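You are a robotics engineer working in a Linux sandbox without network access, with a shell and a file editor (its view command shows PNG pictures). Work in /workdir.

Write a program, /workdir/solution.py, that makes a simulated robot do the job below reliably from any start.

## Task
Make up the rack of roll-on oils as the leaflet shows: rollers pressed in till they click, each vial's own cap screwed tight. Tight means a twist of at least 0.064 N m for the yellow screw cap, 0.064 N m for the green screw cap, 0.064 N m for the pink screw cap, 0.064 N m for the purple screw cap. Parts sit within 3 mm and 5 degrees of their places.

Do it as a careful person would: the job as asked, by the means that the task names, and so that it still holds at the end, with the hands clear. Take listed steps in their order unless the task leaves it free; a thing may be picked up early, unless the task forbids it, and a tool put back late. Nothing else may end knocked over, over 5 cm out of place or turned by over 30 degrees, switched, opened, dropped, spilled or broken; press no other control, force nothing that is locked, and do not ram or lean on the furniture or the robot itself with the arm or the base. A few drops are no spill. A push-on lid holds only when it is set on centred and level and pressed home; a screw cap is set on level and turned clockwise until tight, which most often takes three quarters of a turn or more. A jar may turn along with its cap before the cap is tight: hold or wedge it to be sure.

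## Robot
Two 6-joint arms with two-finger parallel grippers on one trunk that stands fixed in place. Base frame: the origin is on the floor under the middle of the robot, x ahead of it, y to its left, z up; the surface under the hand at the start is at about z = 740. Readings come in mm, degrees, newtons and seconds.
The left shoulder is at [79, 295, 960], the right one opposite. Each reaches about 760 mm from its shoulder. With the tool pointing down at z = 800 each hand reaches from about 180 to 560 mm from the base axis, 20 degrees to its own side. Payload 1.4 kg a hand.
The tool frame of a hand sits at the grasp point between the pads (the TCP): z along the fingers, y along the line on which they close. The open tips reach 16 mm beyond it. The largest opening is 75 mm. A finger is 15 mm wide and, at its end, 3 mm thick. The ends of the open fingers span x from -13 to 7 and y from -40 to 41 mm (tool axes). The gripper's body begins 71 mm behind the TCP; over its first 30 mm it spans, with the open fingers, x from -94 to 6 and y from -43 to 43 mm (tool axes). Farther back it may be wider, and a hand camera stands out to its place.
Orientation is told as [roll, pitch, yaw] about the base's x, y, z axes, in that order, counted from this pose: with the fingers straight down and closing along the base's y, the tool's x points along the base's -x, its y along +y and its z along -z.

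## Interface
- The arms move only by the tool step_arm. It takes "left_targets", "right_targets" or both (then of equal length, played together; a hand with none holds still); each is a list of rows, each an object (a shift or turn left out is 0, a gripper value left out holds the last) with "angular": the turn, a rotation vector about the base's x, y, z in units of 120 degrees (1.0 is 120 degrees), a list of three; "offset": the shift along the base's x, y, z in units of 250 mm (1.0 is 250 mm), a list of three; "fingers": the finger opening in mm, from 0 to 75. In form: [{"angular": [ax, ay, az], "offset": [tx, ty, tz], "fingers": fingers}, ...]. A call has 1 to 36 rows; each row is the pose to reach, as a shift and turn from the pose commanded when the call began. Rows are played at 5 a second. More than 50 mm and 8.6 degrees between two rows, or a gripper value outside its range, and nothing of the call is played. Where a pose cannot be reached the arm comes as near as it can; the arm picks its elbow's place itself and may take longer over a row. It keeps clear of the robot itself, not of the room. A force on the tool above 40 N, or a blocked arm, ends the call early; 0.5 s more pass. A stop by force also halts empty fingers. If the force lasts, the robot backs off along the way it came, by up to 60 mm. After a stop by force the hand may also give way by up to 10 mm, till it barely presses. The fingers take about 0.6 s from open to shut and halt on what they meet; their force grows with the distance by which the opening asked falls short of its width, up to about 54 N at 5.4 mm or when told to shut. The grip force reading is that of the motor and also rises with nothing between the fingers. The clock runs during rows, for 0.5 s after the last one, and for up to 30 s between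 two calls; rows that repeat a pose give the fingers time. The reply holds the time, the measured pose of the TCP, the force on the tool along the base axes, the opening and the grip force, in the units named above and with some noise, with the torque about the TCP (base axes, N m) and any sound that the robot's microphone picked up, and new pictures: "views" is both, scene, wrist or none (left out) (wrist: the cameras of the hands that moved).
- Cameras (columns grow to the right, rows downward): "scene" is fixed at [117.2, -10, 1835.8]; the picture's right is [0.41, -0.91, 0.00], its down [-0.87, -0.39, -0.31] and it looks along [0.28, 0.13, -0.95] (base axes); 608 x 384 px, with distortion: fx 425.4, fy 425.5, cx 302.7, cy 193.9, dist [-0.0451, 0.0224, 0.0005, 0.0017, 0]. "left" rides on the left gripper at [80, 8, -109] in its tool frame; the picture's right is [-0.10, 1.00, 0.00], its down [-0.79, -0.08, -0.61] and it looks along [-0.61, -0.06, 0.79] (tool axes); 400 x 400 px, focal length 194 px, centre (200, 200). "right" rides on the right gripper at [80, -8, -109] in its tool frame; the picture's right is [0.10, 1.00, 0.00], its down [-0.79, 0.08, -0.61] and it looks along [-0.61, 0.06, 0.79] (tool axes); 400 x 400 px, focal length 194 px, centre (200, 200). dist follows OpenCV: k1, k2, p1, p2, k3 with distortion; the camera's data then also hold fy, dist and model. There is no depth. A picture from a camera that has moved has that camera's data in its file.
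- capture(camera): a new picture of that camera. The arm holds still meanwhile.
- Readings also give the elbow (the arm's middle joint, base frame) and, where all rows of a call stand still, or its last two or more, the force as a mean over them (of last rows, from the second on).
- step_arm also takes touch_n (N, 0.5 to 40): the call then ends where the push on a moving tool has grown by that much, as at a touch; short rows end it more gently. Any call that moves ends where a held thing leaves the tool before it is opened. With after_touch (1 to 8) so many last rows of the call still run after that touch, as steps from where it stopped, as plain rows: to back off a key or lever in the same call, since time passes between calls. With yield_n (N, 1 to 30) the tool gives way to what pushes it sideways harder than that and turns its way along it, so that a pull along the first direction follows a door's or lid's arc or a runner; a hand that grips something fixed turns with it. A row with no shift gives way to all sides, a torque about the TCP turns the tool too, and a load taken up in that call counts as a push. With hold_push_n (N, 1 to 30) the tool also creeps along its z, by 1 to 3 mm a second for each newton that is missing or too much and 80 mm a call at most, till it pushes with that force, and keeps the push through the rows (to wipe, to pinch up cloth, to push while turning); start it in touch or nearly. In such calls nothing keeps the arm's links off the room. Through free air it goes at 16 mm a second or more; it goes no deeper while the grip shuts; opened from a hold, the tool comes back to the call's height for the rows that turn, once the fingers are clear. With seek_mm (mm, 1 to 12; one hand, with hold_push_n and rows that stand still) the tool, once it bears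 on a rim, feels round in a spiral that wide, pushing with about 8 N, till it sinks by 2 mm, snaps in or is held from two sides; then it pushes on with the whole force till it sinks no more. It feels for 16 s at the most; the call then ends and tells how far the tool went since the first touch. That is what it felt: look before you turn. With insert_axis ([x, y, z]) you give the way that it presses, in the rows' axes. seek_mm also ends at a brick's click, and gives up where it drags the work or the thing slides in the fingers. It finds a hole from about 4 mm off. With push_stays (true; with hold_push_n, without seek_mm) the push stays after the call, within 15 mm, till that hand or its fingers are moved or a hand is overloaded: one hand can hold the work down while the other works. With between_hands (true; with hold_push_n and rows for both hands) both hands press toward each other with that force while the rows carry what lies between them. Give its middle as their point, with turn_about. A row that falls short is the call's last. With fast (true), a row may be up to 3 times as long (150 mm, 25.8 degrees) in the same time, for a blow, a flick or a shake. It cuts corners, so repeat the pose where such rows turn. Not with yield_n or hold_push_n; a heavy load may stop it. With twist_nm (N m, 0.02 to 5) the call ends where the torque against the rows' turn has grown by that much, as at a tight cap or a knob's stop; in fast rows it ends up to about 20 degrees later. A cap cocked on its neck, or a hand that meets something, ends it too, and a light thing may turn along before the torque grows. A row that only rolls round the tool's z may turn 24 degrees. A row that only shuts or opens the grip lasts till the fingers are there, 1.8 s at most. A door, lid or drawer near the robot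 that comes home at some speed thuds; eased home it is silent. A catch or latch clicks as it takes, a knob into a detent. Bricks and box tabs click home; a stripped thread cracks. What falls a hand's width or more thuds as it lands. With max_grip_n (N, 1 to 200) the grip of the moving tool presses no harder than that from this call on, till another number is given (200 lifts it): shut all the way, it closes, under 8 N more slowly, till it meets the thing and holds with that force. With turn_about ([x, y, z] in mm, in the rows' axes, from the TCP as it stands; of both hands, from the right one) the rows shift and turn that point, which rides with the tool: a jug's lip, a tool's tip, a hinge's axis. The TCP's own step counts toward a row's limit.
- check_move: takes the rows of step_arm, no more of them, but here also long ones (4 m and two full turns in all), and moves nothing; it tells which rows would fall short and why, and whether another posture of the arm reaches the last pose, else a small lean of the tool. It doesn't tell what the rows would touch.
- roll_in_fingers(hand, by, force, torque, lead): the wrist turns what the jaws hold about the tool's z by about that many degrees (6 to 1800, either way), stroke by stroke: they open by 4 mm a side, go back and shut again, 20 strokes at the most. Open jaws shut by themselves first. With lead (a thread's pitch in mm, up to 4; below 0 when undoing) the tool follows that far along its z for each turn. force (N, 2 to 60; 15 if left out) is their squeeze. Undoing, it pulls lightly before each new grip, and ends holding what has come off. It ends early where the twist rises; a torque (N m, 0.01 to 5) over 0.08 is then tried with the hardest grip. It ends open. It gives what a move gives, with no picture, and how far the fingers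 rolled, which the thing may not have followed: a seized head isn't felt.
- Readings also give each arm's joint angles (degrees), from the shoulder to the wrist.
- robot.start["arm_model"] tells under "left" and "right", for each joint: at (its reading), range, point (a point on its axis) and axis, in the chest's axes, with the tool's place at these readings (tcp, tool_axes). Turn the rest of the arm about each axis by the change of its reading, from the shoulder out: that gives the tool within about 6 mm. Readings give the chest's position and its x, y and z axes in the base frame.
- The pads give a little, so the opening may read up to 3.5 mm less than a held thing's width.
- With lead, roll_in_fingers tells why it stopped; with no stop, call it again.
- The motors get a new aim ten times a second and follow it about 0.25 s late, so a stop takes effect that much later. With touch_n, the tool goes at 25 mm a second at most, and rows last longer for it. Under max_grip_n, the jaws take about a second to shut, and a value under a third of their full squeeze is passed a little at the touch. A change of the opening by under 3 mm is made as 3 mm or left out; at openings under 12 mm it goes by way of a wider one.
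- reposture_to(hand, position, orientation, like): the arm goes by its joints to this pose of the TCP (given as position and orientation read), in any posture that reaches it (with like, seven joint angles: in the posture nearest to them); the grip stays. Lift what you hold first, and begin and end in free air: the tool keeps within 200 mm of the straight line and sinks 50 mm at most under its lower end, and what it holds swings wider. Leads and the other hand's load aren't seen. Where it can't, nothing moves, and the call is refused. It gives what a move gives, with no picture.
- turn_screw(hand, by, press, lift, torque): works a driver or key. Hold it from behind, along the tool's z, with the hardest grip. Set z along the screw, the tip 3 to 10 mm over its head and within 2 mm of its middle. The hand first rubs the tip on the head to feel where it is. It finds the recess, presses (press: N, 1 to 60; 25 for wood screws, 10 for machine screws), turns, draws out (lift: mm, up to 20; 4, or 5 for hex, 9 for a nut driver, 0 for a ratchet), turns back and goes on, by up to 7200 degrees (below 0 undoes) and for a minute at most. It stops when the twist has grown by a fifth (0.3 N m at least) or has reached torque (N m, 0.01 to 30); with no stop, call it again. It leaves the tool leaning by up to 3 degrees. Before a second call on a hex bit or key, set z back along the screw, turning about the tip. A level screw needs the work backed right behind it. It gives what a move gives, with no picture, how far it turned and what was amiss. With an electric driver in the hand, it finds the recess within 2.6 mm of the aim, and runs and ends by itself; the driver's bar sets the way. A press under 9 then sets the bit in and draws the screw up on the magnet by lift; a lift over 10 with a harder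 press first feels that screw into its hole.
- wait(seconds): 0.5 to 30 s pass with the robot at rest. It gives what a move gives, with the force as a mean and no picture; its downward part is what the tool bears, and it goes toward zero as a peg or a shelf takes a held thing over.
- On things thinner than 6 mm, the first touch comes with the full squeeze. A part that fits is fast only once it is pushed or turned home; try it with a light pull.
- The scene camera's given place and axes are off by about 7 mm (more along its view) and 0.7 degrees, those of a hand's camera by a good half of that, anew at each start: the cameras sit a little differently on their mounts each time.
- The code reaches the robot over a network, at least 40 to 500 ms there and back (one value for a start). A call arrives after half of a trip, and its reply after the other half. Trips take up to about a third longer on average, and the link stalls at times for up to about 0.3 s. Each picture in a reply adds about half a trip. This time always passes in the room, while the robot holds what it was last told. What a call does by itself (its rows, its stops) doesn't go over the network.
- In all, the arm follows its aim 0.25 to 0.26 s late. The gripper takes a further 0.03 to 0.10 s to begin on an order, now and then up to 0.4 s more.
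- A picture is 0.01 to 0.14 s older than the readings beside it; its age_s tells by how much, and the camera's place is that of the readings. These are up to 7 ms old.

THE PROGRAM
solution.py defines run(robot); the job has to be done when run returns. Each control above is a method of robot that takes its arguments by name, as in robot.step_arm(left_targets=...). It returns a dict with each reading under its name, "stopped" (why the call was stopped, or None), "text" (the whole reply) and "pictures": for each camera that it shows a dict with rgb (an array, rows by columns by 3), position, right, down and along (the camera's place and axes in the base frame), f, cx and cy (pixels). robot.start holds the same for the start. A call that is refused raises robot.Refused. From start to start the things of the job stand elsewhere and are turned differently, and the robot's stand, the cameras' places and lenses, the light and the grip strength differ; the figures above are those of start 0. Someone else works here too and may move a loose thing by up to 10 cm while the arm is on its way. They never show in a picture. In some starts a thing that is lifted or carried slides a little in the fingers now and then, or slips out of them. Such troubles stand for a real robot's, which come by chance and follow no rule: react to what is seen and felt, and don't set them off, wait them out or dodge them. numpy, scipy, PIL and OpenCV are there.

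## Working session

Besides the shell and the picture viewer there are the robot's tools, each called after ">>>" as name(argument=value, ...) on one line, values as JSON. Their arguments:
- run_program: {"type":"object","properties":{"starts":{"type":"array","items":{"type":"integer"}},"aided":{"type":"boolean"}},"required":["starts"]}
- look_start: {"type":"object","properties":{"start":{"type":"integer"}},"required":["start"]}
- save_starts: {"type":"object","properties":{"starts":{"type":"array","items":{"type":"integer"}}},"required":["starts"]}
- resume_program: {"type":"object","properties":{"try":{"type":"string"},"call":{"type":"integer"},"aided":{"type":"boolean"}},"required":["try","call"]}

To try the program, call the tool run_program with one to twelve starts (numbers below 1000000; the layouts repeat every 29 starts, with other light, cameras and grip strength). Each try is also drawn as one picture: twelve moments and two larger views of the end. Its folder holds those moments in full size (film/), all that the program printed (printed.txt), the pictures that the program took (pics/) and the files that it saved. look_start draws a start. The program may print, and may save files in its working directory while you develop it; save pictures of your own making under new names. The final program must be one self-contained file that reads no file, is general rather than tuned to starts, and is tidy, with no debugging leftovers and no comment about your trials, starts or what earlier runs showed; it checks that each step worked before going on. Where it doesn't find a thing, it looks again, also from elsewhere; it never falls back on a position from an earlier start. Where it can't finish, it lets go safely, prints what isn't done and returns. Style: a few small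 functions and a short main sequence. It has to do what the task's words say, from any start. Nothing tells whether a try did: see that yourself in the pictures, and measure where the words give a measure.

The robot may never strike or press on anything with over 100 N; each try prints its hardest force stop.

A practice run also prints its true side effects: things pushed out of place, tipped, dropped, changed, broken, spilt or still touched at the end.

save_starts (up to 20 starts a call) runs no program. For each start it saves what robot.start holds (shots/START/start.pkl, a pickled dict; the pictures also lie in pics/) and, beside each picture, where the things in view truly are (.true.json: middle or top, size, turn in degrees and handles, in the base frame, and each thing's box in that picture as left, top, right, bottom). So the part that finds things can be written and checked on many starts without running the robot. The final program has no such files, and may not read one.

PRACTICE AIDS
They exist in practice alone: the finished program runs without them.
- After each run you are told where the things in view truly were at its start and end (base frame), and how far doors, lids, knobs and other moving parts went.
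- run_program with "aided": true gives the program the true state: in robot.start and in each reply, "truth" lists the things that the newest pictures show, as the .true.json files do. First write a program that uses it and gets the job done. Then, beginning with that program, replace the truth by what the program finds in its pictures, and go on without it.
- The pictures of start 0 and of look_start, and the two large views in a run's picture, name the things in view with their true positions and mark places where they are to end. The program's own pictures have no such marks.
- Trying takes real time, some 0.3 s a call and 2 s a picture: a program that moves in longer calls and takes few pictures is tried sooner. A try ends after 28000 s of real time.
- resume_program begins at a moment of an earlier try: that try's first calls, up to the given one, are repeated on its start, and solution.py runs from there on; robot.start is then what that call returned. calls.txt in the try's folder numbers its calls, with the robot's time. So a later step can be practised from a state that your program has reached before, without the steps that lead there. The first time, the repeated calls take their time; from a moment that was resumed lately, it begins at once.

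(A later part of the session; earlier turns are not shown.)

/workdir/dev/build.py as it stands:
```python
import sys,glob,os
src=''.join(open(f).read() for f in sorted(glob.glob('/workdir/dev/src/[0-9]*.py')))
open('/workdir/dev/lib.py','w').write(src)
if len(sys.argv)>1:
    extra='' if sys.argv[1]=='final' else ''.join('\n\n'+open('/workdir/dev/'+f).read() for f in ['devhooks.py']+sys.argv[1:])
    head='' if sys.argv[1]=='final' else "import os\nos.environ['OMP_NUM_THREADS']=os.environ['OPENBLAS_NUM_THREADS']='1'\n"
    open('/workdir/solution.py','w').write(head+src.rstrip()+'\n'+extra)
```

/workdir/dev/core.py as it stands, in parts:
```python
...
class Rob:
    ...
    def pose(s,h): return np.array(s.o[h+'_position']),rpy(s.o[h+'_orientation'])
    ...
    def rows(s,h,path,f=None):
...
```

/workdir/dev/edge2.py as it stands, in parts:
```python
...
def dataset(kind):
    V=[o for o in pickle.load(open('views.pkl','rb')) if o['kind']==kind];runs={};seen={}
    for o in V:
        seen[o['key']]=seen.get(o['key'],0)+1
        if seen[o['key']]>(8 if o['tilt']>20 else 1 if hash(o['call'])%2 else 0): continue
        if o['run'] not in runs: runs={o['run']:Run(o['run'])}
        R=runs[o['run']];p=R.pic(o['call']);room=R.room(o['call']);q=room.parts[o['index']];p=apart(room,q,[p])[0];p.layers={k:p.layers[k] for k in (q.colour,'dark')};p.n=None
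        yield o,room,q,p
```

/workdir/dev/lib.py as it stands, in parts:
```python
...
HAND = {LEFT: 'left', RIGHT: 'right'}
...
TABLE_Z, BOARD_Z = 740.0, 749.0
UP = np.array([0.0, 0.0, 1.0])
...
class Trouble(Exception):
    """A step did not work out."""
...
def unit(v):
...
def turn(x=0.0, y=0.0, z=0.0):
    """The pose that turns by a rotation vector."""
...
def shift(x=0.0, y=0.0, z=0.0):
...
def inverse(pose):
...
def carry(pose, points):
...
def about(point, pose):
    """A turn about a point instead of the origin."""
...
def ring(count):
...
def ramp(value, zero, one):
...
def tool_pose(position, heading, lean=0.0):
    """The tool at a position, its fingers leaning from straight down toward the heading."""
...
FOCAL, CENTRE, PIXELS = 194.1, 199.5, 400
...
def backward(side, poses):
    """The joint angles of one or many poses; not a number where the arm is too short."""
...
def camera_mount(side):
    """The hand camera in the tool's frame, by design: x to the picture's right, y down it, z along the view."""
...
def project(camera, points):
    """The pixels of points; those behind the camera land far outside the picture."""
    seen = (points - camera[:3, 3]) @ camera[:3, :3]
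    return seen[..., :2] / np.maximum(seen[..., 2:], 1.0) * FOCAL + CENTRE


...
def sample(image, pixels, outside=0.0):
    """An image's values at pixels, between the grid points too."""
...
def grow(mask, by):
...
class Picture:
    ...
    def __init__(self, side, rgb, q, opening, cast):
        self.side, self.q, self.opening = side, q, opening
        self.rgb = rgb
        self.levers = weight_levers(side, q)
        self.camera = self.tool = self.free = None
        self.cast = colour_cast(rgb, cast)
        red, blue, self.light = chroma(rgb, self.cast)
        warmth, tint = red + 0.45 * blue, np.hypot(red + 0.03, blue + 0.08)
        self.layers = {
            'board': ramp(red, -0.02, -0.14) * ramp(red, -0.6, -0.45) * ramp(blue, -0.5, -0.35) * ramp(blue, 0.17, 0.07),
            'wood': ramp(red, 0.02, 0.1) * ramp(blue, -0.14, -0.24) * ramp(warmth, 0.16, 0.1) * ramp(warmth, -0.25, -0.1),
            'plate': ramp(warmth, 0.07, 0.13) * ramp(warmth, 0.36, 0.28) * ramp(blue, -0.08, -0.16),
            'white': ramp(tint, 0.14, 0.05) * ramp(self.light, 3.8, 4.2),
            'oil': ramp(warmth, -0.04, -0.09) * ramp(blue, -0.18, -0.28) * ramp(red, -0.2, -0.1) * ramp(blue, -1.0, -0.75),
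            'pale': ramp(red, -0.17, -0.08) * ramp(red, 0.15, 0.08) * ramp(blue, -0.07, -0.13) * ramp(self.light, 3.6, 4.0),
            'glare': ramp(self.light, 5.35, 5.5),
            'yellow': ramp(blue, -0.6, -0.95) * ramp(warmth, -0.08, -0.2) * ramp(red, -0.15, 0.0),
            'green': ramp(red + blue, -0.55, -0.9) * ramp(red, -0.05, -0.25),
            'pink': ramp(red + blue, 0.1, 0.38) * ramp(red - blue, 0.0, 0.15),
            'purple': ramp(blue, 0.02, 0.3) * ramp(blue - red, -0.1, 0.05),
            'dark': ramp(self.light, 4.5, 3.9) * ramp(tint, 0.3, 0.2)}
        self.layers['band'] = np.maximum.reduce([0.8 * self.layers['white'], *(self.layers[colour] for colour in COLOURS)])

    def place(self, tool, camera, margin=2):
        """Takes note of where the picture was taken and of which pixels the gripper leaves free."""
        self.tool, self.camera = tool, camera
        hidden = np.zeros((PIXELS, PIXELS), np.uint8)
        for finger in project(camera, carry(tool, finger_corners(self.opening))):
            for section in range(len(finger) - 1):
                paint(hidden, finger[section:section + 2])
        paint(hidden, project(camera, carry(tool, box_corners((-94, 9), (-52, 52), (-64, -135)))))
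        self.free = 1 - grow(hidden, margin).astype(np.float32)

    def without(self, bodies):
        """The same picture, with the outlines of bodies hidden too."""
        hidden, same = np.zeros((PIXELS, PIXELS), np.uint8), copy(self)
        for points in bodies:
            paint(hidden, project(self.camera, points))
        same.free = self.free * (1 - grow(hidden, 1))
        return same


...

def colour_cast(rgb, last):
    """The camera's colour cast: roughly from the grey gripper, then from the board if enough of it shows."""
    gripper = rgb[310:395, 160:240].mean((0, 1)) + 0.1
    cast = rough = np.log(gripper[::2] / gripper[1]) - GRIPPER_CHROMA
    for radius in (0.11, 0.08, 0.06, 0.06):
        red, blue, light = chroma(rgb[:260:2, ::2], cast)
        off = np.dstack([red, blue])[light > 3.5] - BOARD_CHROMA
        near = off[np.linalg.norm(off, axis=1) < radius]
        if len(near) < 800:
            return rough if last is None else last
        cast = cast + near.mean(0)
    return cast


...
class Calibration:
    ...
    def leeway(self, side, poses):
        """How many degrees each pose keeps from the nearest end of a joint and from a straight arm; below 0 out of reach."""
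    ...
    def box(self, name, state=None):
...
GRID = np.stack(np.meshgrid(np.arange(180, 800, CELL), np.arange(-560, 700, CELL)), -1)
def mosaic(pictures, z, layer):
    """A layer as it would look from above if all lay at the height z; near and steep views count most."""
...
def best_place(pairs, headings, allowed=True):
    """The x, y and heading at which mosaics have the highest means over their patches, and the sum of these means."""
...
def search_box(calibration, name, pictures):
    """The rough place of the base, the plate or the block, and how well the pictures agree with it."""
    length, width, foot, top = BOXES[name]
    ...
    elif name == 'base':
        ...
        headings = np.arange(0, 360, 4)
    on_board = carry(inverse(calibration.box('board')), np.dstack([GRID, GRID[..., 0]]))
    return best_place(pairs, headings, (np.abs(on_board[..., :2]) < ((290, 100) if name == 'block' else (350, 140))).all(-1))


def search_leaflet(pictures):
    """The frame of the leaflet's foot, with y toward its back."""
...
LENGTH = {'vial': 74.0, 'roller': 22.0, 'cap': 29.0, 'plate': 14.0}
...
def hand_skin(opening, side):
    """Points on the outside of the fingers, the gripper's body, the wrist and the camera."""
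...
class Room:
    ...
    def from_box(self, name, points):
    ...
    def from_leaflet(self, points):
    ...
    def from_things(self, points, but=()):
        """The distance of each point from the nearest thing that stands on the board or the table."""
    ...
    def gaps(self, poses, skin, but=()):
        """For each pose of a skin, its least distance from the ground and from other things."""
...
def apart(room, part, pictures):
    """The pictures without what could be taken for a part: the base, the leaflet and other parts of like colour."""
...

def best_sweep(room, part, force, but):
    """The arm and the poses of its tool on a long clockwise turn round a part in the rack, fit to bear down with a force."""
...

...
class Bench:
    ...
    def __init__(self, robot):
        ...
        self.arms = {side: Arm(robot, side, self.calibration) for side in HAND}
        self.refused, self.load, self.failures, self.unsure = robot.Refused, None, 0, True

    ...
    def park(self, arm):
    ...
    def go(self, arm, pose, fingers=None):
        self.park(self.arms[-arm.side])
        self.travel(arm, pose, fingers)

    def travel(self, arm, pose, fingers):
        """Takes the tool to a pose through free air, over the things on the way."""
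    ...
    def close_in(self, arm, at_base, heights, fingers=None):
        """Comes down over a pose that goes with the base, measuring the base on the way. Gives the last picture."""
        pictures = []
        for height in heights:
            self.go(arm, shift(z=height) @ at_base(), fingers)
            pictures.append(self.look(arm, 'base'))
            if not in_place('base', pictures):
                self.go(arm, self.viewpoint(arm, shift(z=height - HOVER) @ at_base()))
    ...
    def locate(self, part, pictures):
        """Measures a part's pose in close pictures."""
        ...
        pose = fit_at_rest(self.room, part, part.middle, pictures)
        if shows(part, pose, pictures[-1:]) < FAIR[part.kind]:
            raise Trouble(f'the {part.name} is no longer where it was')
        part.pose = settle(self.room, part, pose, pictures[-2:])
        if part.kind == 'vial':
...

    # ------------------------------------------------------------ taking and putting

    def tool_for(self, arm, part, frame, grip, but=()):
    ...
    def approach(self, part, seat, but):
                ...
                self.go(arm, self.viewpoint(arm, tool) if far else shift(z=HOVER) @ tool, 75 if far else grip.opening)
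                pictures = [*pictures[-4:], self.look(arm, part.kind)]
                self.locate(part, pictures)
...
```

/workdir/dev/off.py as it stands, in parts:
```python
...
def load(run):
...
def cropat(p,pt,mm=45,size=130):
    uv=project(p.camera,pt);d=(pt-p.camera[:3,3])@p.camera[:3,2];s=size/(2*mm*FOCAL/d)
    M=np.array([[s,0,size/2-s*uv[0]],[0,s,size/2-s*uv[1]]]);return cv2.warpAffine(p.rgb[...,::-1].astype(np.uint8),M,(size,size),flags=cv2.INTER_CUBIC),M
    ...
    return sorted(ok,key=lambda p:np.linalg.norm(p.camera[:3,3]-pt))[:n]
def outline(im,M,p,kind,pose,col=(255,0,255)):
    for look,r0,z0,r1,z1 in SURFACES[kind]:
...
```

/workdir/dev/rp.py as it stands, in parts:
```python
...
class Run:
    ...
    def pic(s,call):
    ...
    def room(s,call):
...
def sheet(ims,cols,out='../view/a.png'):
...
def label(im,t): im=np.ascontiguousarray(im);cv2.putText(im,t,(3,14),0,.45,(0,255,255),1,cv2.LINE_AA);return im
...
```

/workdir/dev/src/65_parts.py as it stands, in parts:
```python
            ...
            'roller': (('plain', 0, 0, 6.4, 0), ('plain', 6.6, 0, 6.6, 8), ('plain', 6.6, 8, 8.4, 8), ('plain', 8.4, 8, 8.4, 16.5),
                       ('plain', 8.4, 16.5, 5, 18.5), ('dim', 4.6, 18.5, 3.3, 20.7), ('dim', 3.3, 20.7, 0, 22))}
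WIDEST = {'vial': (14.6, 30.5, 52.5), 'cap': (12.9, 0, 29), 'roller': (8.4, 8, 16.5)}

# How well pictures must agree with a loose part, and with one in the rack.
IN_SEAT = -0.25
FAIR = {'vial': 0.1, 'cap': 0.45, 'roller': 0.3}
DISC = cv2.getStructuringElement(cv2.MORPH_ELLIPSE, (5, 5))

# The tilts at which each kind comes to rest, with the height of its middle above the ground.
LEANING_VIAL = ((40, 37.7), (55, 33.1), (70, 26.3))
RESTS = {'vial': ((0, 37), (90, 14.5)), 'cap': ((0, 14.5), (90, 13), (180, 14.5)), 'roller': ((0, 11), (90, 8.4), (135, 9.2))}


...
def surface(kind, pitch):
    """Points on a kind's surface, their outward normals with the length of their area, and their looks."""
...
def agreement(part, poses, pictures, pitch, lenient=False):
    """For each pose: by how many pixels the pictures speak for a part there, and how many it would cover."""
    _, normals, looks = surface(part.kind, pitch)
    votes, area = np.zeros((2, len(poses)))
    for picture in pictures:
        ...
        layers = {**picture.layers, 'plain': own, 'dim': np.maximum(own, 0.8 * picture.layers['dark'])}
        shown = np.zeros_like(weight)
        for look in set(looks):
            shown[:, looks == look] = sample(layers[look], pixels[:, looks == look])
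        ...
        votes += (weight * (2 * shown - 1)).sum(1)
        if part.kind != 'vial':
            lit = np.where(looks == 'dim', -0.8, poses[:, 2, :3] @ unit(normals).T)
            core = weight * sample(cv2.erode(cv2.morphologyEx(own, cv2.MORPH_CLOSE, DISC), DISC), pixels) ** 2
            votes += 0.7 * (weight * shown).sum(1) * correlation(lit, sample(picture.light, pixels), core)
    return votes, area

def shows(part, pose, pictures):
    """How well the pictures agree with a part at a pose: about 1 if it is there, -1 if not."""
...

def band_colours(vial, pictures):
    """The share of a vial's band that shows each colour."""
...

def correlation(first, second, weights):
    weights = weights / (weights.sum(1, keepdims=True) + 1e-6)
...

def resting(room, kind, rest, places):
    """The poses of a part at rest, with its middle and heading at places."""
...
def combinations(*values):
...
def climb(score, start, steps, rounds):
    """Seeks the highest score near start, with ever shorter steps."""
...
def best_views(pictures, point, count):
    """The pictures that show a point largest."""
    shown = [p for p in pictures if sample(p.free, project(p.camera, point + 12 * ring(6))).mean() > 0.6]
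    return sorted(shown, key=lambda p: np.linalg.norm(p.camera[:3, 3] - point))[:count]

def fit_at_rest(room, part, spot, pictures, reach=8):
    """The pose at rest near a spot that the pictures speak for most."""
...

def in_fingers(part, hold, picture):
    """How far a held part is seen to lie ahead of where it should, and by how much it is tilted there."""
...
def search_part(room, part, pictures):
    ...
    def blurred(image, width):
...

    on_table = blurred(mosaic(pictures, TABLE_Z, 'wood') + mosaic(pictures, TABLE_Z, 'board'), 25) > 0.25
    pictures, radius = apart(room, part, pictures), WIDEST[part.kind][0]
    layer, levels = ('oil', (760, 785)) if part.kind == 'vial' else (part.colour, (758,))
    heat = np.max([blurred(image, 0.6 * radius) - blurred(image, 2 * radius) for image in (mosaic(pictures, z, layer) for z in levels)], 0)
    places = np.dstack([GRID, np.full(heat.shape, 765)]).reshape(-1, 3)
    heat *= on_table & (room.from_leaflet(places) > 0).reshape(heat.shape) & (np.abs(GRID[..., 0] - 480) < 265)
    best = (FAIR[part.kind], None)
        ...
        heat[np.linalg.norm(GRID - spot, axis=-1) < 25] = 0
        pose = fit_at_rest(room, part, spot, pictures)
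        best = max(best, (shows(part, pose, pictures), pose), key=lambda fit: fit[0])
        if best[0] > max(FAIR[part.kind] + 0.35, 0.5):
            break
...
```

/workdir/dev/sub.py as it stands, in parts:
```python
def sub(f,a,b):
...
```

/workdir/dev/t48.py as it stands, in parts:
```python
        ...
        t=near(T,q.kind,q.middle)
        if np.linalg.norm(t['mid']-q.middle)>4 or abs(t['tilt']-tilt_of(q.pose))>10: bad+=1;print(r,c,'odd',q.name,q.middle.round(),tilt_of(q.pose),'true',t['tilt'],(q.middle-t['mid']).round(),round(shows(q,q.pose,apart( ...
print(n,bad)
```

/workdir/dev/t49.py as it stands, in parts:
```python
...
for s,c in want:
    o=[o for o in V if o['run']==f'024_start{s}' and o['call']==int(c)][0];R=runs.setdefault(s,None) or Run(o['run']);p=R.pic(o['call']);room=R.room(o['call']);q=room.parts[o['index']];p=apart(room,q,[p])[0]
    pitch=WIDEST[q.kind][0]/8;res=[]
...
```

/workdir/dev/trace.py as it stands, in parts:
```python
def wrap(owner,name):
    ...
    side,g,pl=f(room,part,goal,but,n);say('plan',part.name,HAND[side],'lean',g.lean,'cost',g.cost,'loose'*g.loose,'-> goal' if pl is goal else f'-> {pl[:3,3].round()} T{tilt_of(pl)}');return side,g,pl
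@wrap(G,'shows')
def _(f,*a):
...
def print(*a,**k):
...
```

View /workdir/view/a.png

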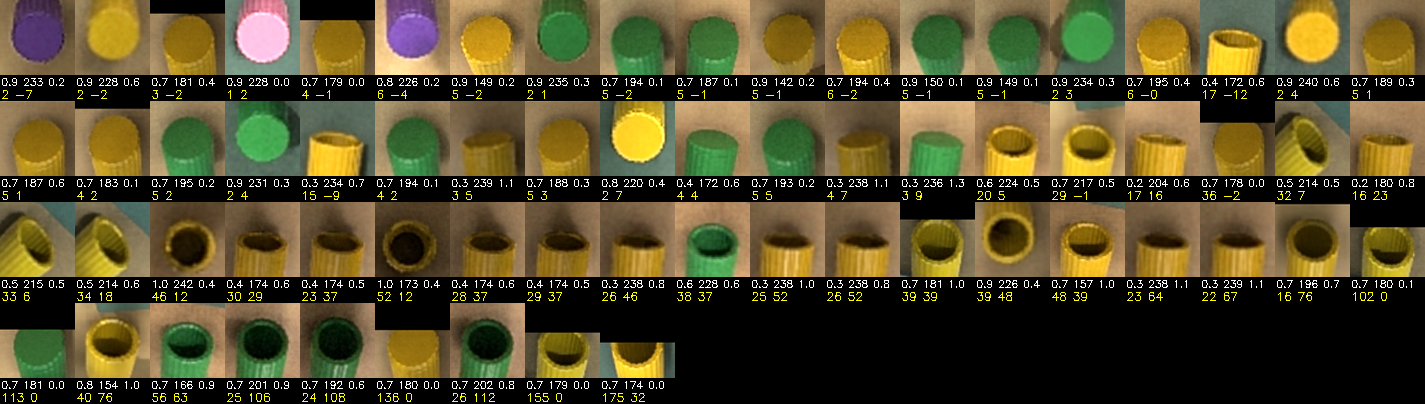

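```bash
cd /workdir/dev; cp -r src src_024; cat > ed1.py <<'E'
from sub import sub
sub('30_', """        self.layers['band'] =""", """        self.edges = edge_field(rgb)
        self.layers['band'] =""")
sub('30_', """self.camera = self.tool = self.free = None""", """self.camera = self.tool = self.free = self.clear = None""")
sub('30_', """        self.free = 1 - grow(hidden, margin).astype(np.float32)""", """        self.free = self.clear = 1 - grow(hidden, margin).astype(np.float32)""")
sub('30_', '''"""The same picture, with the outlines of bodies hidden too."""''', '''"""The same picture, in which the colours of bodies do not count."""''')
sub('30_', """def colour_cast(""", '''def edge_field(rgb):
    """At each pixel, a vector at twice the angle of the colour's slope, about 1 long on an edge of any contrast."""
    logs = np.log(rgb.astype(np.float32) + 6)
    slope = (cv2.Sobel(logs, -1, 1, 0) + 1j * cv2.Sobel(logs, -1, 0, 1)) / 8
    doubled = (slope ** 2).mean(2) / (cv2.GaussianBlur((np.abs(slope) ** 2).mean(2), (0, 0), 1.3) + 0.0004)
    return np.dstack([doubled.real, doubled.imag]).astype(np.float32)


def colour_cast(''')
s=open('src/65_parts.py').read()
def cut(s,a,b): i=s.index(a);return s[:i]+s[s.index(b,i):]
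s=s.replace("""DISC = cv2.getStructuringElement(cv2.MORPH_ELLIPSE, (5, 5))
""","")
s=s.replace("""('dim', 4.6, 18.5, 3.3, 20.7), ('dim', 3.3, 20.7, 0, 22))}""","""('steel', 4.6, 18.5, 3.3, 20.7), ('steel', 3.3, 20.7, 0, 22))}""").replace("""('plain', 8.4, 16.5, 5, 18.5)""","""('steel', 8.4, 16.5, 5, 18.5)""")
s=s.replace("""
# How well pictures must""","""
# What shows as edges on the opaque kinds: circles, by radius and height, and the flanks of cylinders.
RIMS = {'cap': ((10.2, 0), (12.8, 0), (12.8, 29)), 'roller': ((5.8, 0), (6.4, 8), (8.4, 8), (8.4, 17.2), (5.5, 18))}
FLANKS = {'cap': ((0, 29, 12.8),), 'roller': ((0.5, 8, 6.4), (8, 17.2, 8.4))}

# How well pictures must""")
s=s.replace("FAIR = {'vial': 0.1, 'cap': 0.45, 'roller': 0.3}","FAIR = {'vial': 0.1, 'cap': 0.0, 'roller': 0.0}")
s=s.replace("(135, 9.2))}","(135, 9.2), (180, 11))}").replace("'cap': ((0, 14.5), (90, 13), (180, 14.5)), 'roller'","'cap': ((0, 14.5), (90, 13), (180, 14.5)),\n         'roller'")
s=s.replace("    _, normals, looks = surface(part.kind, pitch)\n","    looks = surface(part.kind, pitch)[2]\n")
s=s.replace("""        shown = np.zeros_like(weight)
        for look in set(looks):""","""        shown = np.full_like(weight, 0.5)
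        for look in set(looks) - {'steel'}:""")
s=cut(s,"        if part.kind != 'vial':\n            lit","    return votes, area")
s=cut(s,"def correlation(","def resting(")
s=s.replace('''def band_colours(''','''def outline(kind, views):
    """The edges that show from each view: their pixels, and their course as a complex number, in pixels."""
    eyes, around = views[:, None, :3, 3], ring(28)
    pieces = [(around * radius + UP * z, np.cross(UP, around) * radius * 2 * np.pi / 28) for radius, z in RIMS[kind]]
    for foot, top, radius in FLANKS[kind]:
        heights, step = np.linspace(foot + 1, top - 1, int(top - foot) // 2, retstep=True)
        for sign in (1, -1):
            angle = np.arctan2(eyes[..., 1], eyes[..., 0]) + sign * np.arccos(radius / np.hypot(eyes[..., 0], eyes[..., 1]).clip(radius))
            pieces.append((np.dstack([np.cos(angle), np.sin(angle), 0 * angle]) * radius + heights[:, None] * UP, UP * step))
    points, steps = (np.concatenate(each, 1) for each in zip(*(np.broadcast_arrays(*piece, eyes)[:2] for piece in pieces)))
    x, y, z = (points + unit(eyes - points) * np.reshape((1, 3, 6, 11), (4, 1, 1, 1))).T
    hidden = np.any([(np.hypot(x, y) < radius - 0.1) & (z > foot + 0.05) & (z < top - 0.05) for foot, top, radius in FLANKS[kind]], (0, 3)).T
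    pixels = project(views, points)
    return pixels, (project(views, points + 0.1 * steps) - pixels) @ (10, 10j) * ~hidden


def cap_end(views, picture, shifts):
    """For each view of a cap: 1 if the end that faces it looks as it should, -1 if not. Only the closed end is evenly lit."""
    height = views[:, 2, 3] - LENGTH['cap'] / 2
    disc = np.concatenate([ring(12) * radius for radius in (3, 6, 8.5)]) + UP * LENGTH['cap'] * (height > 0)[:, None, None]
    pixels = project(views, disc) + shifts[:, None]
    facing = (np.abs(height) - LENGTH['cap'] / 2) / np.linalg.norm(views[:, :3, 3], axis=1)
    uneven = np.clip((sample(picture.light, pixels).std(1) - 0.09) / 0.04, -1, 1)
    return -np.sign(height) * uneven * ramp(facing, 0.15, 0.45) * sample(picture.clear, pixels).min(1)


def edge_agreement(part, poses, pictures, slack=0.0):
    """For each pose: by how many pixels of edge the pictures speak for a part there, and how long its edges are.

    Each picture may be off by the slack."""
    votes, length = np.zeros((2, len(poses)))
    for picture in pictures:
        views = inverse(poses) @ picture.camera
        pixels, courses = outline(part.kind, views)
        scale = FOCAL / np.linalg.norm(views[0, :3, 3])
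        shifts = 0.8 * combinations(*[np.arange(-int(slack * scale / 0.8), int(slack * scale / 0.8) + 1)] * 2)
        lengths = np.abs(courses) * sample(picture.clear, pixels)
        doubled = -np.exp(2j * np.angle(courses)) * lengths
        found = np.einsum('pskc,cpk->ps', sample(picture.edges, pixels[:, None] + shifts[:, None]), [doubled.real, doubled.imag])
        votes += found.max(1) - 0.55 * lengths.sum(1)
        length += lengths.sum(1)
        if part.kind == 'cap' and slack:
            votes += 20 * scale * cap_end(views, picture, shifts[found.argmax(1)])
    return votes, length


def likeness(part, pose, pictures):
    """How much the pictures look like a loose part at a pose."""
    if part.kind == 'vial':
        return shows(part, pose, pictures)
    votes, length = np.ravel(edge_agreement(part, pose[None], best_views(pictures, carry(pose, UP * 11), 5), 2.5))
    return (votes - 10) / (length + 10)


def band_colours(''')
s=s.replace("if sample(p.free, project(p.camera, point + 12 * ring(6))).mean() > 0.6]","if sample(p.clear, project(p.camera, point + 12 * ring(6))).mean() > 0.6]")
i=s.index('def fit_at_rest');j=s.index('def in_fingers')
s=s[:i]+'''def fit_colours(room, part, rest, spot, pictures):
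    """The middle and heading, near a spot, at which the colours speak most for a part at one of its rests."""
    turns = rest[0] % 180 > 0

    def score(places):
        return agreement(part, resting(room, part.kind, rest, places), pictures, WIDEST[part.kind][0] / 3.2)[0]

    places = combinations((-8, 0, 8), (-8, 0, 8), range(0, 360 if turns else 1, 20)) + (*spot[:2], 0)
    places[:, :2] -= 4.5 * turns * np.c_[np.cos(np.radians(places[:, 2])), np.sin(np.radians(places[:, 2]))]
    return climb(score, places[np.argmax(score(places))], (4, 4, 10 * turns), 2 if turns else 4)


def fit_vial(room, vial, spot, pictures):
    pitch, found = WIDEST['vial'][0] / 8, []
    for rest in RESTS['vial'] + (LEANING_VIAL if room.from_leaflet(np.r_[spot[:2], 790][None])[0] < 85 else ()):
        def score(places):
            return agreement(vial, resting(room, 'vial', rest, places), pictures, pitch)[0]

        rough, turns = fit_colours(room, vial, rest, spot, pictures), rest[0] > 0
        found += [resting(room, 'vial', rest, climb(score, rough + (0, 0, flip), (1.6, 1.6, 8 * turns), 4)[None])[0]
                  for flip in (0, 180)[:1 + turns]]
    votes, area = agreement(vial, np.array(found), pictures, pitch)
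    return found[np.argmax(votes / (area + 1) ** 0.7)]


def fit_at_rest(room, part, spot, pictures):
    """The pose at rest near a spot that the pictures speak for most."""
    pictures = best_views(pictures, spot, 6)
    if part.kind == 'vial':
        return fit_vial(room, part, spot, pictures)
    x, y, _ = fit_colours(room, part, RESTS[part.kind][0], spot, pictures)
    poses = np.concatenate([resting(room, part.kind, rest, combinations(x, y, range(0, 360 if rest[0] % 180 else 1, 12)))
                            for rest in RESTS[part.kind]])
    return poses[np.argmax(edge_agreement(part, poses, pictures, 4)[0])]


def settle(part, pose, pictures):
    """A pose at rest, shifted and turned about the vertical to where the pictures speak for it most."""
    middle = carry(pose, UP * LENGTH[part.kind] / 2)

    def poses(moves):
        return np.array([shift(x, y) @ about(middle, turn(z=angle)) @ pose for x, y, angle in moves])

    def score(moves):
        votes = agreement(part, poses(moves), pictures, WIDEST[part.kind][0] / (12 if part.kind == 'vial' else 5))[0]
        return votes if part.kind == 'vial' else 0.1 * votes + edge_agreement(part, poses(moves), pictures)[0]

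    near = combinations(*[(0,) if part.kind == 'vial' else np.arange(-4.8, 5, 0.8)] * 2, (0,))
    return poses([climb(score, near[np.argmax(score(near))], (0.8, 0.8, 4 * (abs(pose[2, 2]) < 0.99)), 3)])[0]


'''+s[j:]
s=s.replace("""    on_table = blurred(mosaic(pictures, TABLE_Z, 'wood') + mosaic(pictures, TABLE_Z, 'board'), 25) > 0.25
""","""    places = np.dstack([GRID, np.full(GRID.shape[:2], 765)]).reshape(-1, 3)
    on_board = (room.from_box('board', places) < 50).reshape(GRID.shape[:2])
    on_table = on_board | (blurred(mosaic(pictures, TABLE_Z, 'wood'), 25) > 0.25)
""").replace("""    places = np.dstack([GRID, np.full(heat.shape, 765)]).reshape(-1, 3)
""","")
s=s.replace("""        pose = fit_at_rest(room, part, spot, pictures)
        best = max(best, (shows(part, pose, pictures), pose), key=lambda fit: fit[0])
        if best[0] > max(FAIR[part.kind] + 0.35, 0.5):""","""        pose = fit_at_rest(room, part, np.r_[spot, 758], pictures)
        best = max(best, (likeness(part, pose, pictures), pose), key=lambda fit: fit[0])
        if best[0] > SURE[part.kind]:""")
s=s.replace("""# How well pictures must agree with a loose part, and with one in the rack.
IN_SEAT = -0.25
""","""# How well pictures must agree with a part in the rack, with a loose part, and to end the search for it.
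IN_SEAT = -0.25
""").replace("""'cap': 0.0, 'roller': 0.0}
""","""'cap': 0.0, 'roller': 0.0}
SURE = {'vial': 0.5, 'cap': 0.25, 'roller': 0.25}
""")
open('src/65_parts.py','w').write(s)
sub('30_', '''    """The pixels of points; those behind the camera land far outside the picture."""
    seen = (points - camera[:3, 3]) @ camera[:3, :3]''','''    """The pixels of points, for one camera or many; those behind the camera land far outside the picture."""
    seen = (points - camera[..., None, :3, 3]) @ camera[..., :3, :3]''')
E
python3 ed1.py; cat sub.py; grep -n "project(" src/*.py | cut -c1-150
```

```text
def sub(f,a,b):
    import glob
    f=glob.glob(f'/workdir/dev/src/{f}*')[0] if f[0].isdigit() else '/workdir/dev/'+f
    s=open(f).read();assert s.count(a)==1,(f,a,s.count(a));open(f,'w').write(s.replace(a,b))
src/30_picture.py:6:def project(camera, points):
src/30_picture.py:68:        for finger in project(camera, carry(tool, finger_corners(self.opening))):
src/30_picture.py:71:        paint(hidden, project(camera, carry(tool, box_corners((-94, 9), (-52, 52), (-64, -135)))))
src/30_picture.py:78:            paint(hidden, project(self.camera, points))
src/40_calibration.py:176:                pixels = project(view, edges.points)
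src/40_calibration.py:181:                normals = unit(project(view, points + 0.1 * edges.along[shown]) - pixels) @ [[0, -1], [1, 0]]
src/40_calibration.py:182:                normals *= np.sign(((project(view, points + 0.1 * edges.toward[shown]) - pixels) * normals).sum(1))[:, None]
src/40_calibration.py:191:        return np.concatenate([np.zeros(0)] + [((project(views[owner], points) - found) * normals).sum(1)
src/40_calibration.py:277:        pixels = project(picture.camera, points)
src/65_parts.py:93:    pixels = project(views, points)
src/65_parts.py:94:    return pixels, (project(views, points + 0.1 * steps) - pixels) @ (10, 10j) * ~hidden
src/65_parts.py:101:    pixels = project(views, disc) + shifts[:, None]
src/65_parts.py:173:    shown = [p for p in pictures if sample(p.clear, project(p.camera, point + 12 * ring(6))).mean() > 0.6]
```

```bash
cd /workdir/dev; cat > ed2.py <<'E'
from sub import sub
sub('65_', """        best = max(best, (likeness(part, pose, pictures), pose), key=lambda fit: fit[0])
""", """        if room.from_things(replace(part, pose=pose).middle[None], (part, 'block'))[0] > 2:
            best = max(best, (likeness(part, pose, pictures), pose), key=lambda fit: fit[0])
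""")
sub('70_', """        if shows(part, pose, pictures[-1:]) < FAIR[part.kind]:""", """        if likeness(part, pose, pictures[-1:]) < FAIR[part.kind]:""")
sub('70_', "part.pose = settle(self.room, part, pose, pictures[-2:])", "part.pose = settle(part, pose, pictures[-2:])")
sub('68_', "def best_sweep(", '''def next_view(room, part, side, taken):
    """The arm and the pose of its tool for a close look at a part, from a side that the pictures taken lack."""
    rays = unit(combinations((-0.45, 0, 0.45), (-0.2, -0.55), (1,)))
    spots = (rays[:, None] * np.array([120, 145, 175, 215, 260])[:, None]).reshape(-1, 3)
    best = (-np.inf, None, None)
    for hand in HAND:
        axes = np.array([tool_pose((0, 0, 0), heading, lean) for heading, lean, in combinations(range(-150, 151, 25), (-25, -5, 15, 35))])
        tools = np.repeat(axes, len(spots), 0)
        tools[:, :3, 3] = part.middle - (carry(camera_mount(hand), spots) @ axes[:, :3, :3].transpose(0, 2, 1)).reshape(-1, 3)
        tools = tools[room.calibration.leeway(hand, tools) > 8]
        sights = (tools @ camera_mount(hand))[:, :3, 3] - part.middle
        way = unit(sights)
        lines = part.middle + sights[:, None] * np.linspace(0.2, 0.9, 8)[:, None]
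        open_view = room.from_things(lines.reshape(-1, 3), (part,)).reshape(-1, 8).min(1) > 8
        roomy = np.minimum(*room.gaps(tools, hand_skin(75, hand))) > 25
        nearest = np.max([way @ unit(picture.camera[:3, 3] - part.middle) for picture in taken] + [np.full(len(way), 0.6)], 0)
        merit = (np.minimum(np.abs(way @ part.pose[:3, 2]), 0.6) - 4 * np.maximum(nearest, 0.7) - np.linalg.norm(sights, axis=1) / 120
                 + 0.25 * (hand == side) - np.abs(backward(hand, tools)[:, 5]) / 400)
        merit[~(open_view & roomy & (way[:, 2] > 0.5))] = -np.inf
        if len(merit) and merit.max() > best[0]:
            best = merit.max(), hand, tools[np.argmax(merit)]
    if best[1] is None:
        raise Trouble(f'there is no way to look at the {part.name}')
    return best[1:]


def best_sweep(''')
sub('70_', '''    # ------------------------------------------------------------ taking and putting
''', '''    def examine(self, part):
        """Looks at a part from three sides to see how it lies. Gives the pictures."""
        pictures, side = [], self.busy
        for _ in range(3):
            side, tool = next_view(self.room, part, side, pictures)
            self.go(self.arms[side], tool, 75)
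            pictures.append(self.look(self.arms[side]))
        self.locate(part, pictures)
        return pictures

    # ------------------------------------------------------------ taking and putting
''')
sub('70_', """        pictures = []
        for _ in range(5):
            goal =""", """        pictures = []
        for _ in range(5):
            if part.pose[2, 2] < 0.99 and len(pictures) < 3:
                pictures = self.examine(part)
            goal =""")
sub('70_', """        self.park(self.arms[-arm.side])
        self.travel(arm, pose, fingers)""", """        self.park(self.arms[-arm.side])
        self.busy = arm.side
        self.travel(arm, pose, fingers)""")
sub('70_', "self.refused, self.load, self.failures, self.unsure = robot.Refused, None, 0, True", "self.refused, self.load, self.busy, self.failures, self.unsure = robot.Refused, None, None, 0, True")
sub('70_', "pictures = [*pictures[-4:], self.look(arm, part.kind)]", "pictures = [*pictures[:3], *pictures[3:][-2:], self.look(arm, part.kind)]")
sub('40_', """    on_board = carry(inverse(calibration.box('board')), np.dstack([GRID, GRID[..., 0]]))
    return best_place(pairs, headings, (np.abs(on_board[..., :2]) < ((290, 100) if name == 'block' else (350, 140))).all(-1))""",
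"""    on_board = carry(inverse(calibration.box('board')), np.dstack([GRID, GRID[..., 0]]))
    allowed = (np.abs(on_board[..., :2]) < ((290, 100) if name == 'block' else (350, 140))).all(-1)
    if calibration.plate_seated:
        allowed &= np.linalg.norm(GRID - calibration.box(name)[:2, 3], axis=-1) < 125
    return best_place(pairs, headings, allowed)""")
sub('off.py', "uv=project(p.camera,pt);d=", "uv=project(p.camera,pt).ravel();d=")
sub('trace.py', "@wrap(G,'shows')", "@wrap(G,'likeness')")
E
python3 ed2.py; python3 build.py; sed -i 's/round(shows(q,q.pose,apart(room,q,P)),2)/round(likeness(q,q.pose,apart(room,q,P)),2)/' t48.py
cat > t54.py <<'E'
from rp import *
V=pickle.load(open('views.pkl','rb'));runs={};rows=[];last=None;t0=time.time()
for o in V:
    if o['run'] not in runs: runs={o['run']:Run(o['run'])}
    R=runs[o['run']];p=R.pic(o['call']);room=R.room(o['call']);q=room.parts[o['index']];p=apart(room,q,[p])[0]
    P=[last[1],p] if last and last[0]==(o['key'],o['call']-2) else [p];last=((o['key'],o['call']),p)
    X=fit_at_rest(room,q,o['mid']+(2,-2,0),P);L=likeness(q,X,[p]);Y=settle(q,X,P);t=round(np.degrees(np.arccos(np.clip(X[2,2],-1,1))));e=replace(q,pose=Y).middle-o['mid']
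    away=shift(*(25*ring(7)[o['call']%7]))@X;Xa=fit_at_rest(room,q,replace(q,pose=away).middle+12*ring(7)[o['call']%7],[p]);La=likeness(q,Xa,[p]) if np.linalg.norm(replace(q,pose=Xa).middle-o['mid'])>15 else -1
    rows.append((o['kind']=='cap',len(P),abs(t-o['tilt'])<12,L,La,*e,*(o['at']-o['mid'])))
    if abs(t-o['tilt'])>12 or L<.15 or La>0 or np.abs(e).max()>3.5: print(o['run'][9:],o['call'],o['kind'],len(P),t,o['tilt'],round(L,2),round(La,2),e.round(1),flush=True)
A=np.array(rows)
for c in (0,1):
    for n in (1,2):
        B=A[(A[:,0]==c)&(A[:,1]==n)];print(c,n,len(B),B[:,2].mean().round(2),'L',np.percentile(B[:,3],[0,5,50]),'La',np.percentile(B[:,4],[50,95,100]),'err',np.median(np.abs(B[:,5:7]),0),B[:,5:7].mean(0),'old',np.median(np.abs(B[:,8:10]),0),B[:,8:10].mean(0))
print(time.time()-t0)
E
time python3 t54.py
```

```text
0 203 roller 1 0 0 0.24 0.0 [-0.3 -0.5  0. ]
0 217 roller 1 135 0 0.17 -0.48 [ 3.1 -3.5 -1.8]
0 219 roller 2 135 0 0.25 -1.0 [ 3.4 -3.7 -1.8]
0 240 roller 1 0 0 -0.11 -0.18 [-0.5 -0.9  0. ]
0 242 roller 2 180 0 -0.01 -1 [1.6 0.5 0. ]
0 254 roller 1 135 0 0.16 -1.0 [ 2.7 -4.1 -1.8]
0 256 roller 2 135 0 0.24 -1 [ 2.9 -4.6 -1.8]
0 276 roller 1 135 0 0.13 -1.0 [ 3.3 -4.3 -1.8]
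0 278 roller 2 0 0 -0.06 -0.3 [-0.1 -0.7  0. ]
0 289 roller 1 135 0 0.23 -1.0 [ 2.7 -4.6 -1.8]
0 291 roller 2 135 0 0.19 -1 [ 3.2 -4.5 -1.8]
0 318 roller 1 90 90 0.05 -1.0 [ 0.5 -3.8  0.4]
0 320 roller 2 90 90 0.11 -0.21 [ 0.6 -3.8  0.4]
0 322 roller 2 90 90 -0.03 -1.0 [-0.7 -3.   0.4]
0 334 roller 1 90 90 -0.25 -0.53 [-0.4 -2.6  0.4]
0 337 roller 1 90 90 -0.32 -0.5 [-5.3  8.   0.4]
0 412 roller 1 90 90 0.02 -1 [ 0.3 -4.8  0.4]
0 414 roller 2 90 90 -0.1 -0.39 [ 0.4 -4.3  0.4]
0 416 roller 2 90 90 -0.44 -0.55 [ 0.6 -3.5  0.4]
0 427 roller 1 135 0 0.26 -0.46 [ 1.9 -5.7 -1.8]
0 429 roller 2 135 0 0.28 -1.0 [ 2.2 -5.8 -1.8]
0 450 cap 1 90 90 0.23 -1 [ 1.  -3.7  0. ]
0 495 cap 1 90 90 0.31 -0.08 [ 0.6 -3.6  0. ]
1 156 roller 1 135 0 0.25 -1 [ 4.4  1.2 -1.8]
1 158 roller 2 0 0 0.02 -0.54 [-0.4 -1.   0. ]
1 179 roller 1 135 0 0.28 -1 [ 3.2 -1.3 -1.8]
1 201 roller 1 135 0 0.03 -0.21 [ 5.1 -3.5 -1.8]
1 203 roller 2 135 0 -0.17 -0.37 [10.  -4.4 -1.8]
1 215 roller 1 135 0 0.22 -0.27 [ 0.7 -1.2 -1.8]
1 217 roller 2 135 0 0.24 -1.0 [ 3.6  0.1 -1.8]
1 251 cap 1 0 90 0.21 -1 [-3.8  1.5  1.5]
1 340 cap 1 0 89 0.21 -1.0 [-4.   1.5  1.5]
2 133 roller 1 135 0 0.35 -0.18 [ 3.8 -5.8 -1.8]
2 156 roller 1 0 0 -0.17 0.02 [ 0.2 -2.   0. ]
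2 170 roller 1 0 0 0.1 -0.56 [-0.3 -0.9  0. ]
2 172 roller 2 135 0 0.26 -1 [ 4.2 -2.8 -1.8]
2 207 roller 1 90 90 -0.19 -1 [ -0.5 -12.2   0.4]
2 210 roller 1 90 90 -0.1 -1 [ 0.8 -0.9  0.4]
2 213 roller 1 90 90 -0.46 -1 [ -4.6 -14.9   0.4]
2 215 roller 2 90 90 -0.5 -1 [ -5.2 -14.3   0.4]
2 228 roller 1 180 0 0.06 -0.57 [ 0.8 -1.2  0. ]
2 230 roller 2 135 0 0.15 -1.0 [ 4.3 -3.2 -1.8]
2 257 roller 1 135 0 0.18 -1 [ 5.2  1.4 -1.8]
2 259 roller 2 135 0 -0.09 -0.35 [ 5.3  1.9 -1.8]
2 272 roller 1 135 0 0.19 -0.43 [ 3.6 -3.3 -1.8]
2 274 roller 2 135 0 0.16 -1.0 [ 3.7 -3.4 -1.8]
22 134 roller 1 135 0 0.36 -0.37 [ 5.1 -0.7 -1.8]
22 136 roller 2 0 0 0.1 -1 [ 0.  -1.4  0. ]
22 148 roller 1 135 0 0.11 -1.0 [ 3.3 -4.2 -1.8]
22 150 roller 2 135 0 0.12 -1.0 [ 3.1 -4.4 -1.8]
22 186 roller 1 135 0 0.11 -0.55 [ 2.1 -5.1 -1.8]
22 188 roller 2 135 0 0.24 -1.0 [ 2.  -5.5 -1.8]
22 230 roller 1 0 0 -0.06 -0.07 [ 0.2 -0.8  0. ]
22 232 roller 2 135 0 -0.04 -0.21 [ 5.9 -2.7 -1.8]
22 243 roller 1 135 0 0.16 -1 [ 3.4 -3.6 -1.8]
22 245 roller 2 135 0 0.22 -1.0 [ 4.  -3.8 -1.8]
24 267 roller 1 135 0 0.18 -1.0 [ 0.7 -4.2 -1.8]
24 269 roller 2 135 0 0.19 -1.0 [ 1.  -4.9 -1.8]
24 290 roller 1 90 90 -0.07 -1.0 [ 1.1 -1.9  0.4]
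24 292 roller 2 90 90 0.02 -0.36 [ 1.2 -2.4  0.4]
24 304 roller 1 135 0 0.22 -1.0 [ 1.7 -5.2 -1.8]
24 306 roller 2 135 0 0.12 -1.0 [ 1.8 -5.6 -1.8]
24 367 roller 2 135 0 -0.03 -1 [ 4.8 -0.6 -1.8]
24 378 roller 1 135 0 0.2 -1 [ 2.7  1.9 -1.8]
24 380 roller 2 135 0 0.31 -1.0 [ 2.8  2.5 -1.8]
24 416 cap 2 180 0 0.4 -1 [-0.4  0.4  0.5]
24 476 cap 2 0 0 0.62 0.21 [-1.  -0.5  0.5]
27 134 roller 1 90 90 -0.13 -1 [-1.2 -1.5  0.4]
27 136 roller 2 90 90 0.05 -1.0 [-0.6 -1.1  0.4]
27 138 roller 2 90 90 -0.02 -0.49 [-0.8 -1.   0.4]
27 140 roller 2 90 90 -0.13 -1 [-1.2 -1.4  0.4]
27 143 roller 1 135 90 -0.05 -0.56 [ 0.7 -4.2  1.2]
27 146 roller 1 90 90 -0.16 -0.59 [-0.7  2.   0.4]
27 185 roller 1 90 90 0.09 -1.0 [-1.2 -0.4  0.4]
27 201 roller 1 135 90 -0.33 -0.56 [-0.3 -1.5  1.2]
27 203 roller 2 90 90 0.05 -1 [-1.3  0.1  0.4]
27 205 roller 2 90 90 -0.17 -1.0 [ 1.9 -0.3  0.4]
27 218 roller 1 135 0 0.23 -1 [ 1.8 -3.3 -1.8]
27 220 roller 2 135 0 0.24 -1.0 [ 1.9 -3.9 -1.8]
27 241 roller 1 90 90 -0.11 -0.51 [2.5 0.8 0.4]
27 243 roller 2 90 90 0.12 -0.5 [2.2 1.  0.4]
27 255 roller 1 90 90 -0.29 -0.42 [-0.8 -4.4  0.4]
27 257 roller 2 90 90 -0.21 -0.42 [-1.6 -0.5  0.4]
27 259 roller 2 90 90 -0.3 -1 [-1.6 -0.3  0.4]
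27 261 roller 2 90 90 -0.3 -1.0 [-3.7 -0.7  0.4]
27 272 roller 1 135 0 0.2 -1 [ 0.8 -4.7 -1.8]
27 274 roller 2 135 0 0.14 -0.4 [ 1.2 -5.  -1.8]
27 294 roller 1 0 0 0.38 0.01 [-1.2  1.4  0. ]
27 307 roller 1 135 0 0.27 -0.5 [-0.5 -4.3 -1.8]
27 309 roller 2 135 0 0.08 -0.56 [ 0.1 -4.2 -1.8]
27 330 roller 1 180 0 -0.14 -0.32 [0.5 2.8 0. ]
27 369 roller 1 180 0 -0.15 -1.0 [2.2 2.2 0. ]
27 402 roller 1 180 0 -0.13 -0.37 [2.5 1.9 0. ]
27 435 roller 1 180 0 -0.12 -0.37 [2.3 1.7 0. ]
3 160 roller 1 0 0 0.08 -0.34 [-0.6 -0.4  0. ]
3 208 roller 1 90 0 -0.02 -1 [ 5.   3.  -2.6]
3 220 roller 1 135 0 0.11 -1.0 [ 0.3 -2.5 -1.8]
3 222 roller 2 135 0 0.19 -1.0 [ 1.4 -5.9 -1.8]
3 248 roller 1 135 90 -0.24 -1.0 [ 1.  -3.   1.2]
3 321 roller 1 90 90 -0.29 -0.42 [-0.2 -0.6  0.4]
3 354 roller 1 90 90 -0.31 -0.44 [-1.1 -0.3  0.4]
3 356 roller 2 90 90 -0.22 -0.42 [-0.3 -1.2  0.4]
3 358 roller 2 90 90 -0.3 -0.28 [-0.  -1.2  0.4]
3 360 roller 2 90 90 -0.13 -1 [-0.5 -0.3  0.4]
3 362 roller 2 90 90 -0.4 -0.27 [-0.1 -1.1  0.4]
3 364 roller 2 90 90 -0.1 -0.23 [ 0.2 -1.3  0.4]
3 397 roller 1 90 90 -0.3 -0.46 [-0.7 -0.8  0.4]
3 399 roller 2 90 90 -0.06 -0.37 [-0.5 -1.2  0.4]
3 410 roller 1 135 0 0.19 -0.52 [ 1.4 -3.6 -1.8]
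3 412 roller 2 135 0 0.25 -1.0 [ 1.2 -4.5 -1.8]
3 453 cap 1 90 89 0.12 -1 [ 0.  -1.5  0. ]
3 659 cap 1 0 0 0.78 -0.35 [-0.1 -5.2  0.5]
4 146 roller 1 0 0 0.14 -0.1 [-1.5 -0.4  0. ]
4 169 roller 1 135 135 -0.12 -0.41 [-0.1 -1.5  0.2]
4 171 roller 2 90 135 -0.09 -1 [ 1.6 -1.6 -0.6]
4 182 roller 1 135 90 -0.1 -0.46 [1.6 1.3 1.2]
4 184 roller 2 90 90 -0.2 -0.49 [-0.4 -0.7  0.4]
4 196 roller 1 135 0 0.2 -0.45 [ 3.  -4.1 -1.8]
4 198 roller 2 135 0 0.17 -1.0 [ 3.3 -4.1 -1.8]
4 219 roller 1 0 0 0.02 -0.23 [-0.7 -0.2  0. ]
4 221 roller 2 135 0 -0.06 -1 [ 3.7  2.7 -1.8]
4 233 roller 1 135 0 0.15 -1.0 [ 2.4 -3.  -1.8]
4 235 roller 2 135 0 0.2 -1 [ 2.8 -3.5 -1.8]
4 256 roller 1 90 90 0.08 -0.48 [-0.7 -0.6  0.4]
4 258 roller 2 90 90 0.12 -0.15 [-0.7 -0.6  0.4]
4 262 roller 2 90 90 0.14 0.1 [-0.9  0.   0.4]
4 274 roller 1 90 90 -0.17 -1.0 [-1.4 -1.5  0.4]
4 276 roller 2 90 90 -0.25 -0.39 [-1.2 -1.5  0.4]
4 440 roller 1 0 179 0.08 -0.31 [-1.7 -1.1  0. ]
4 442 roller 2 135 179 0.29 -1.0 [-0.4 -7.8 -1.8]
4 444 roller 2 90 179 -0.3 -0.26 [ -1.3 -17.7  -2.6]
4 446 roller 2 135 179 -0.48 -1 [ -0.4 -11.2  -1.8]
4 448 roller 2 135 179 -0.12 -1.0 [-1.9 -3.8 -1.8]
4 459 roller 1 90 135 -0.3 -0.05 [-7.8  9.2 -0.6]
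4 461 roller 2 135 135 -0.06 -1 [-0.8 -0.1  0.2]
4 463 roller 2 135 135 0.1 -1 [-0.4 -0.5  0.2]
4 465 roller 2 135 135 -0.32 -0.43 [-0.5 -0.4  0.2]
4 467 roller 2 135 135 -0.05 -0.54 [5.5 2.1 0.2]
4 478 roller 1 90 180 -0.27 -1 [-1.4  1.6 -2.6]
4 480 roller 2 135 180 0.05 -0.57 [-0.1 -3.5 -1.8]
4 482 roller 2 135 180 0.01 -0.58 [ 1.4 -6.8 -1.8]
4 484 roller 2 135 180 -0.33 -0.57 [ 1.2 -6.8 -1.8]
4 486 roller 2 135 180 0.03 -1.0 [ 0.8 -6.8 -1.8]
4 488 roller 2 90 180 -0.13 -0.15 [  7.8 -19.   -2.6]
5 278 roller 1 0 0 0.11 -0.5 [-1.9  0.1  0. ]
5 301 roller 1 180 0 0.17 -0.4 [0.5 0.6 0. ]
5 303 roller 2 180 0 0.21 -1 [0.7 0.9 0. ]
5 346 roller 1 135 0 0.18 -0.13 [ 4.8  3.  -1.8]
5 348 roller 2 135 0 -0.05 -1 [ 4.9  3.  -1.8]
7 146 roller 1 135 0 0.24 -0.31 [ 4.  -0.7 -1.8]
7 148 roller 2 0 0 -0.09 -0.46 [-0.9 -1.   0. ]
7 168 roller 1 0 0 0.1 -0.54 [-0.4 -1.   0. ]
7 181 roller 1 135 0 0.19 -1 [ 1.6 -6.3 -1.8]
7 183 roller 2 135 0 0.21 -1 [ 1.7 -6.3 -1.8]
7 204 roller 1 0 0 0.12 -0.03 [-0.1  0.5  0. ]
7 206 roller 2 0 0 -0.01 -0.2 [0.  1.1 0. ]
7 218 roller 1 135 0 0.29 -1 [ 1.9 -4.7 -1.8]
7 220 roller 2 135 0 0.17 -1.0 [ 2.2 -4.9 -1.8]
7 246 roller 1 90 90 0.08 -0.03 [-1.5  0.1  0.4]
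7 285 roller 1 90 90 -0.05 -0.07 [-1.6 -1.6  0.4]
7 353 roller 1 90 90 -0.01 -0.56 [-1.9 -1.8  0.4]
7 355 roller 2 90 90 -0.05 -0.02 [-1.9 -0.9  0.4]
7 388 roller 1 90 90 0.07 -1.0 [-2.3 -0.4  0.4]
0 1 88 0.5 L [-0.46 -0.3   0.11] La [-0.5  -0.04  0.02] err [1.3  1.75] [ 0.64 -1.55] old [0.71 1.22] [-0.19 -1.11]
0 2 97 0.58 L [-0.5  -0.32  0.11] La [-1.   -0.15  0.1 ] err [1.2 1.5] [ 0.82 -2.45] old [0.72 1.38] [-0.29 -1.29]
1 1 77 0.97 L [0.12 0.19 0.42] La [-1.   -0.34 -0.05] err [1.  1.1] [-0.85 -1.21] old [1.12 0.78] [-1.18 -1.15]
1 2 67 0.99 L [0.19 0.29 0.51] La [-1.   -0.24  0.21] err [1.  1.2] [-0.66 -1.2 ] old [1.11 0.96] [-1.09 -1.16]
46.50984978675842
real	0m46.725s
user	0m46.878s
sys	0m1.365s
```

```bash
cd /workdir/dev; cat > t55.py <<'E'
from rp import *
V=pickle.load(open('views.pkl','rb'));ims=[]
for s,c in [a.split(':') for a in sys.argv[1:]]:
    o=[o for o in V if o['run']==f'024_start{s}' and o['call']==int(c)][0];R=Run(o['run']);p=R.pic(o['call']);room=R.room(o['call']);q=room.parts[o['index']];p=apart(room,q,[p])[0]
    rest=min(RESTS[q.kind],key=lambda r:abs(r[0]-o['tilt']));X=resting(room,q.kind,rest,combinations(*o['mid'][:2],range(0,360 if rest[0]%180 else 1,6)));X=X[np.argmax(edge_agreement(q,X,[p],2.5)[0])];X=settle(q,X,[p])
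    im,M=cropat(p,o['mid'],15,185);im=np.clip(im*1.3,0,255).astype('u1');uv,cs=outline(q.kind,(inverse(X)@p.camera)[None]);d=-np.exp(2j*np.angle(cs));e=(sample(p.edges,uv)*np.dstack([d.real,d.imag])).sum(2)
    for u,a,b in zip(uv[0],np.abs(cs[0]),e[0]):
        if a>0: cv2.circle(im,tuple(np.round((M[:,:2]@u+M[:,2])*16).astype(int)),16,(0,255,0) if b>.55 else (0,0,255),-1,cv2.LINE_AA,4)
    ims.append(label(im,f'{s}:{c} {likeness(q,X,[p]):.2f} {fit_colours(room,q,RESTS[q.kind][0],o["mid"],[p])[:2]-o["mid"][:2]}'))
sheet(ims,8);print('ok')
E
sed -i 's/^def outline(im/def draw_outline(im/' off.py; python3 t55.py 0:217 0:219 0:240 0:242 0:289 1:156 1:203 2:133 22:148 24:378 4:196 7:181 3:248 3:397 27:255 2:213
```

```text
ok
```

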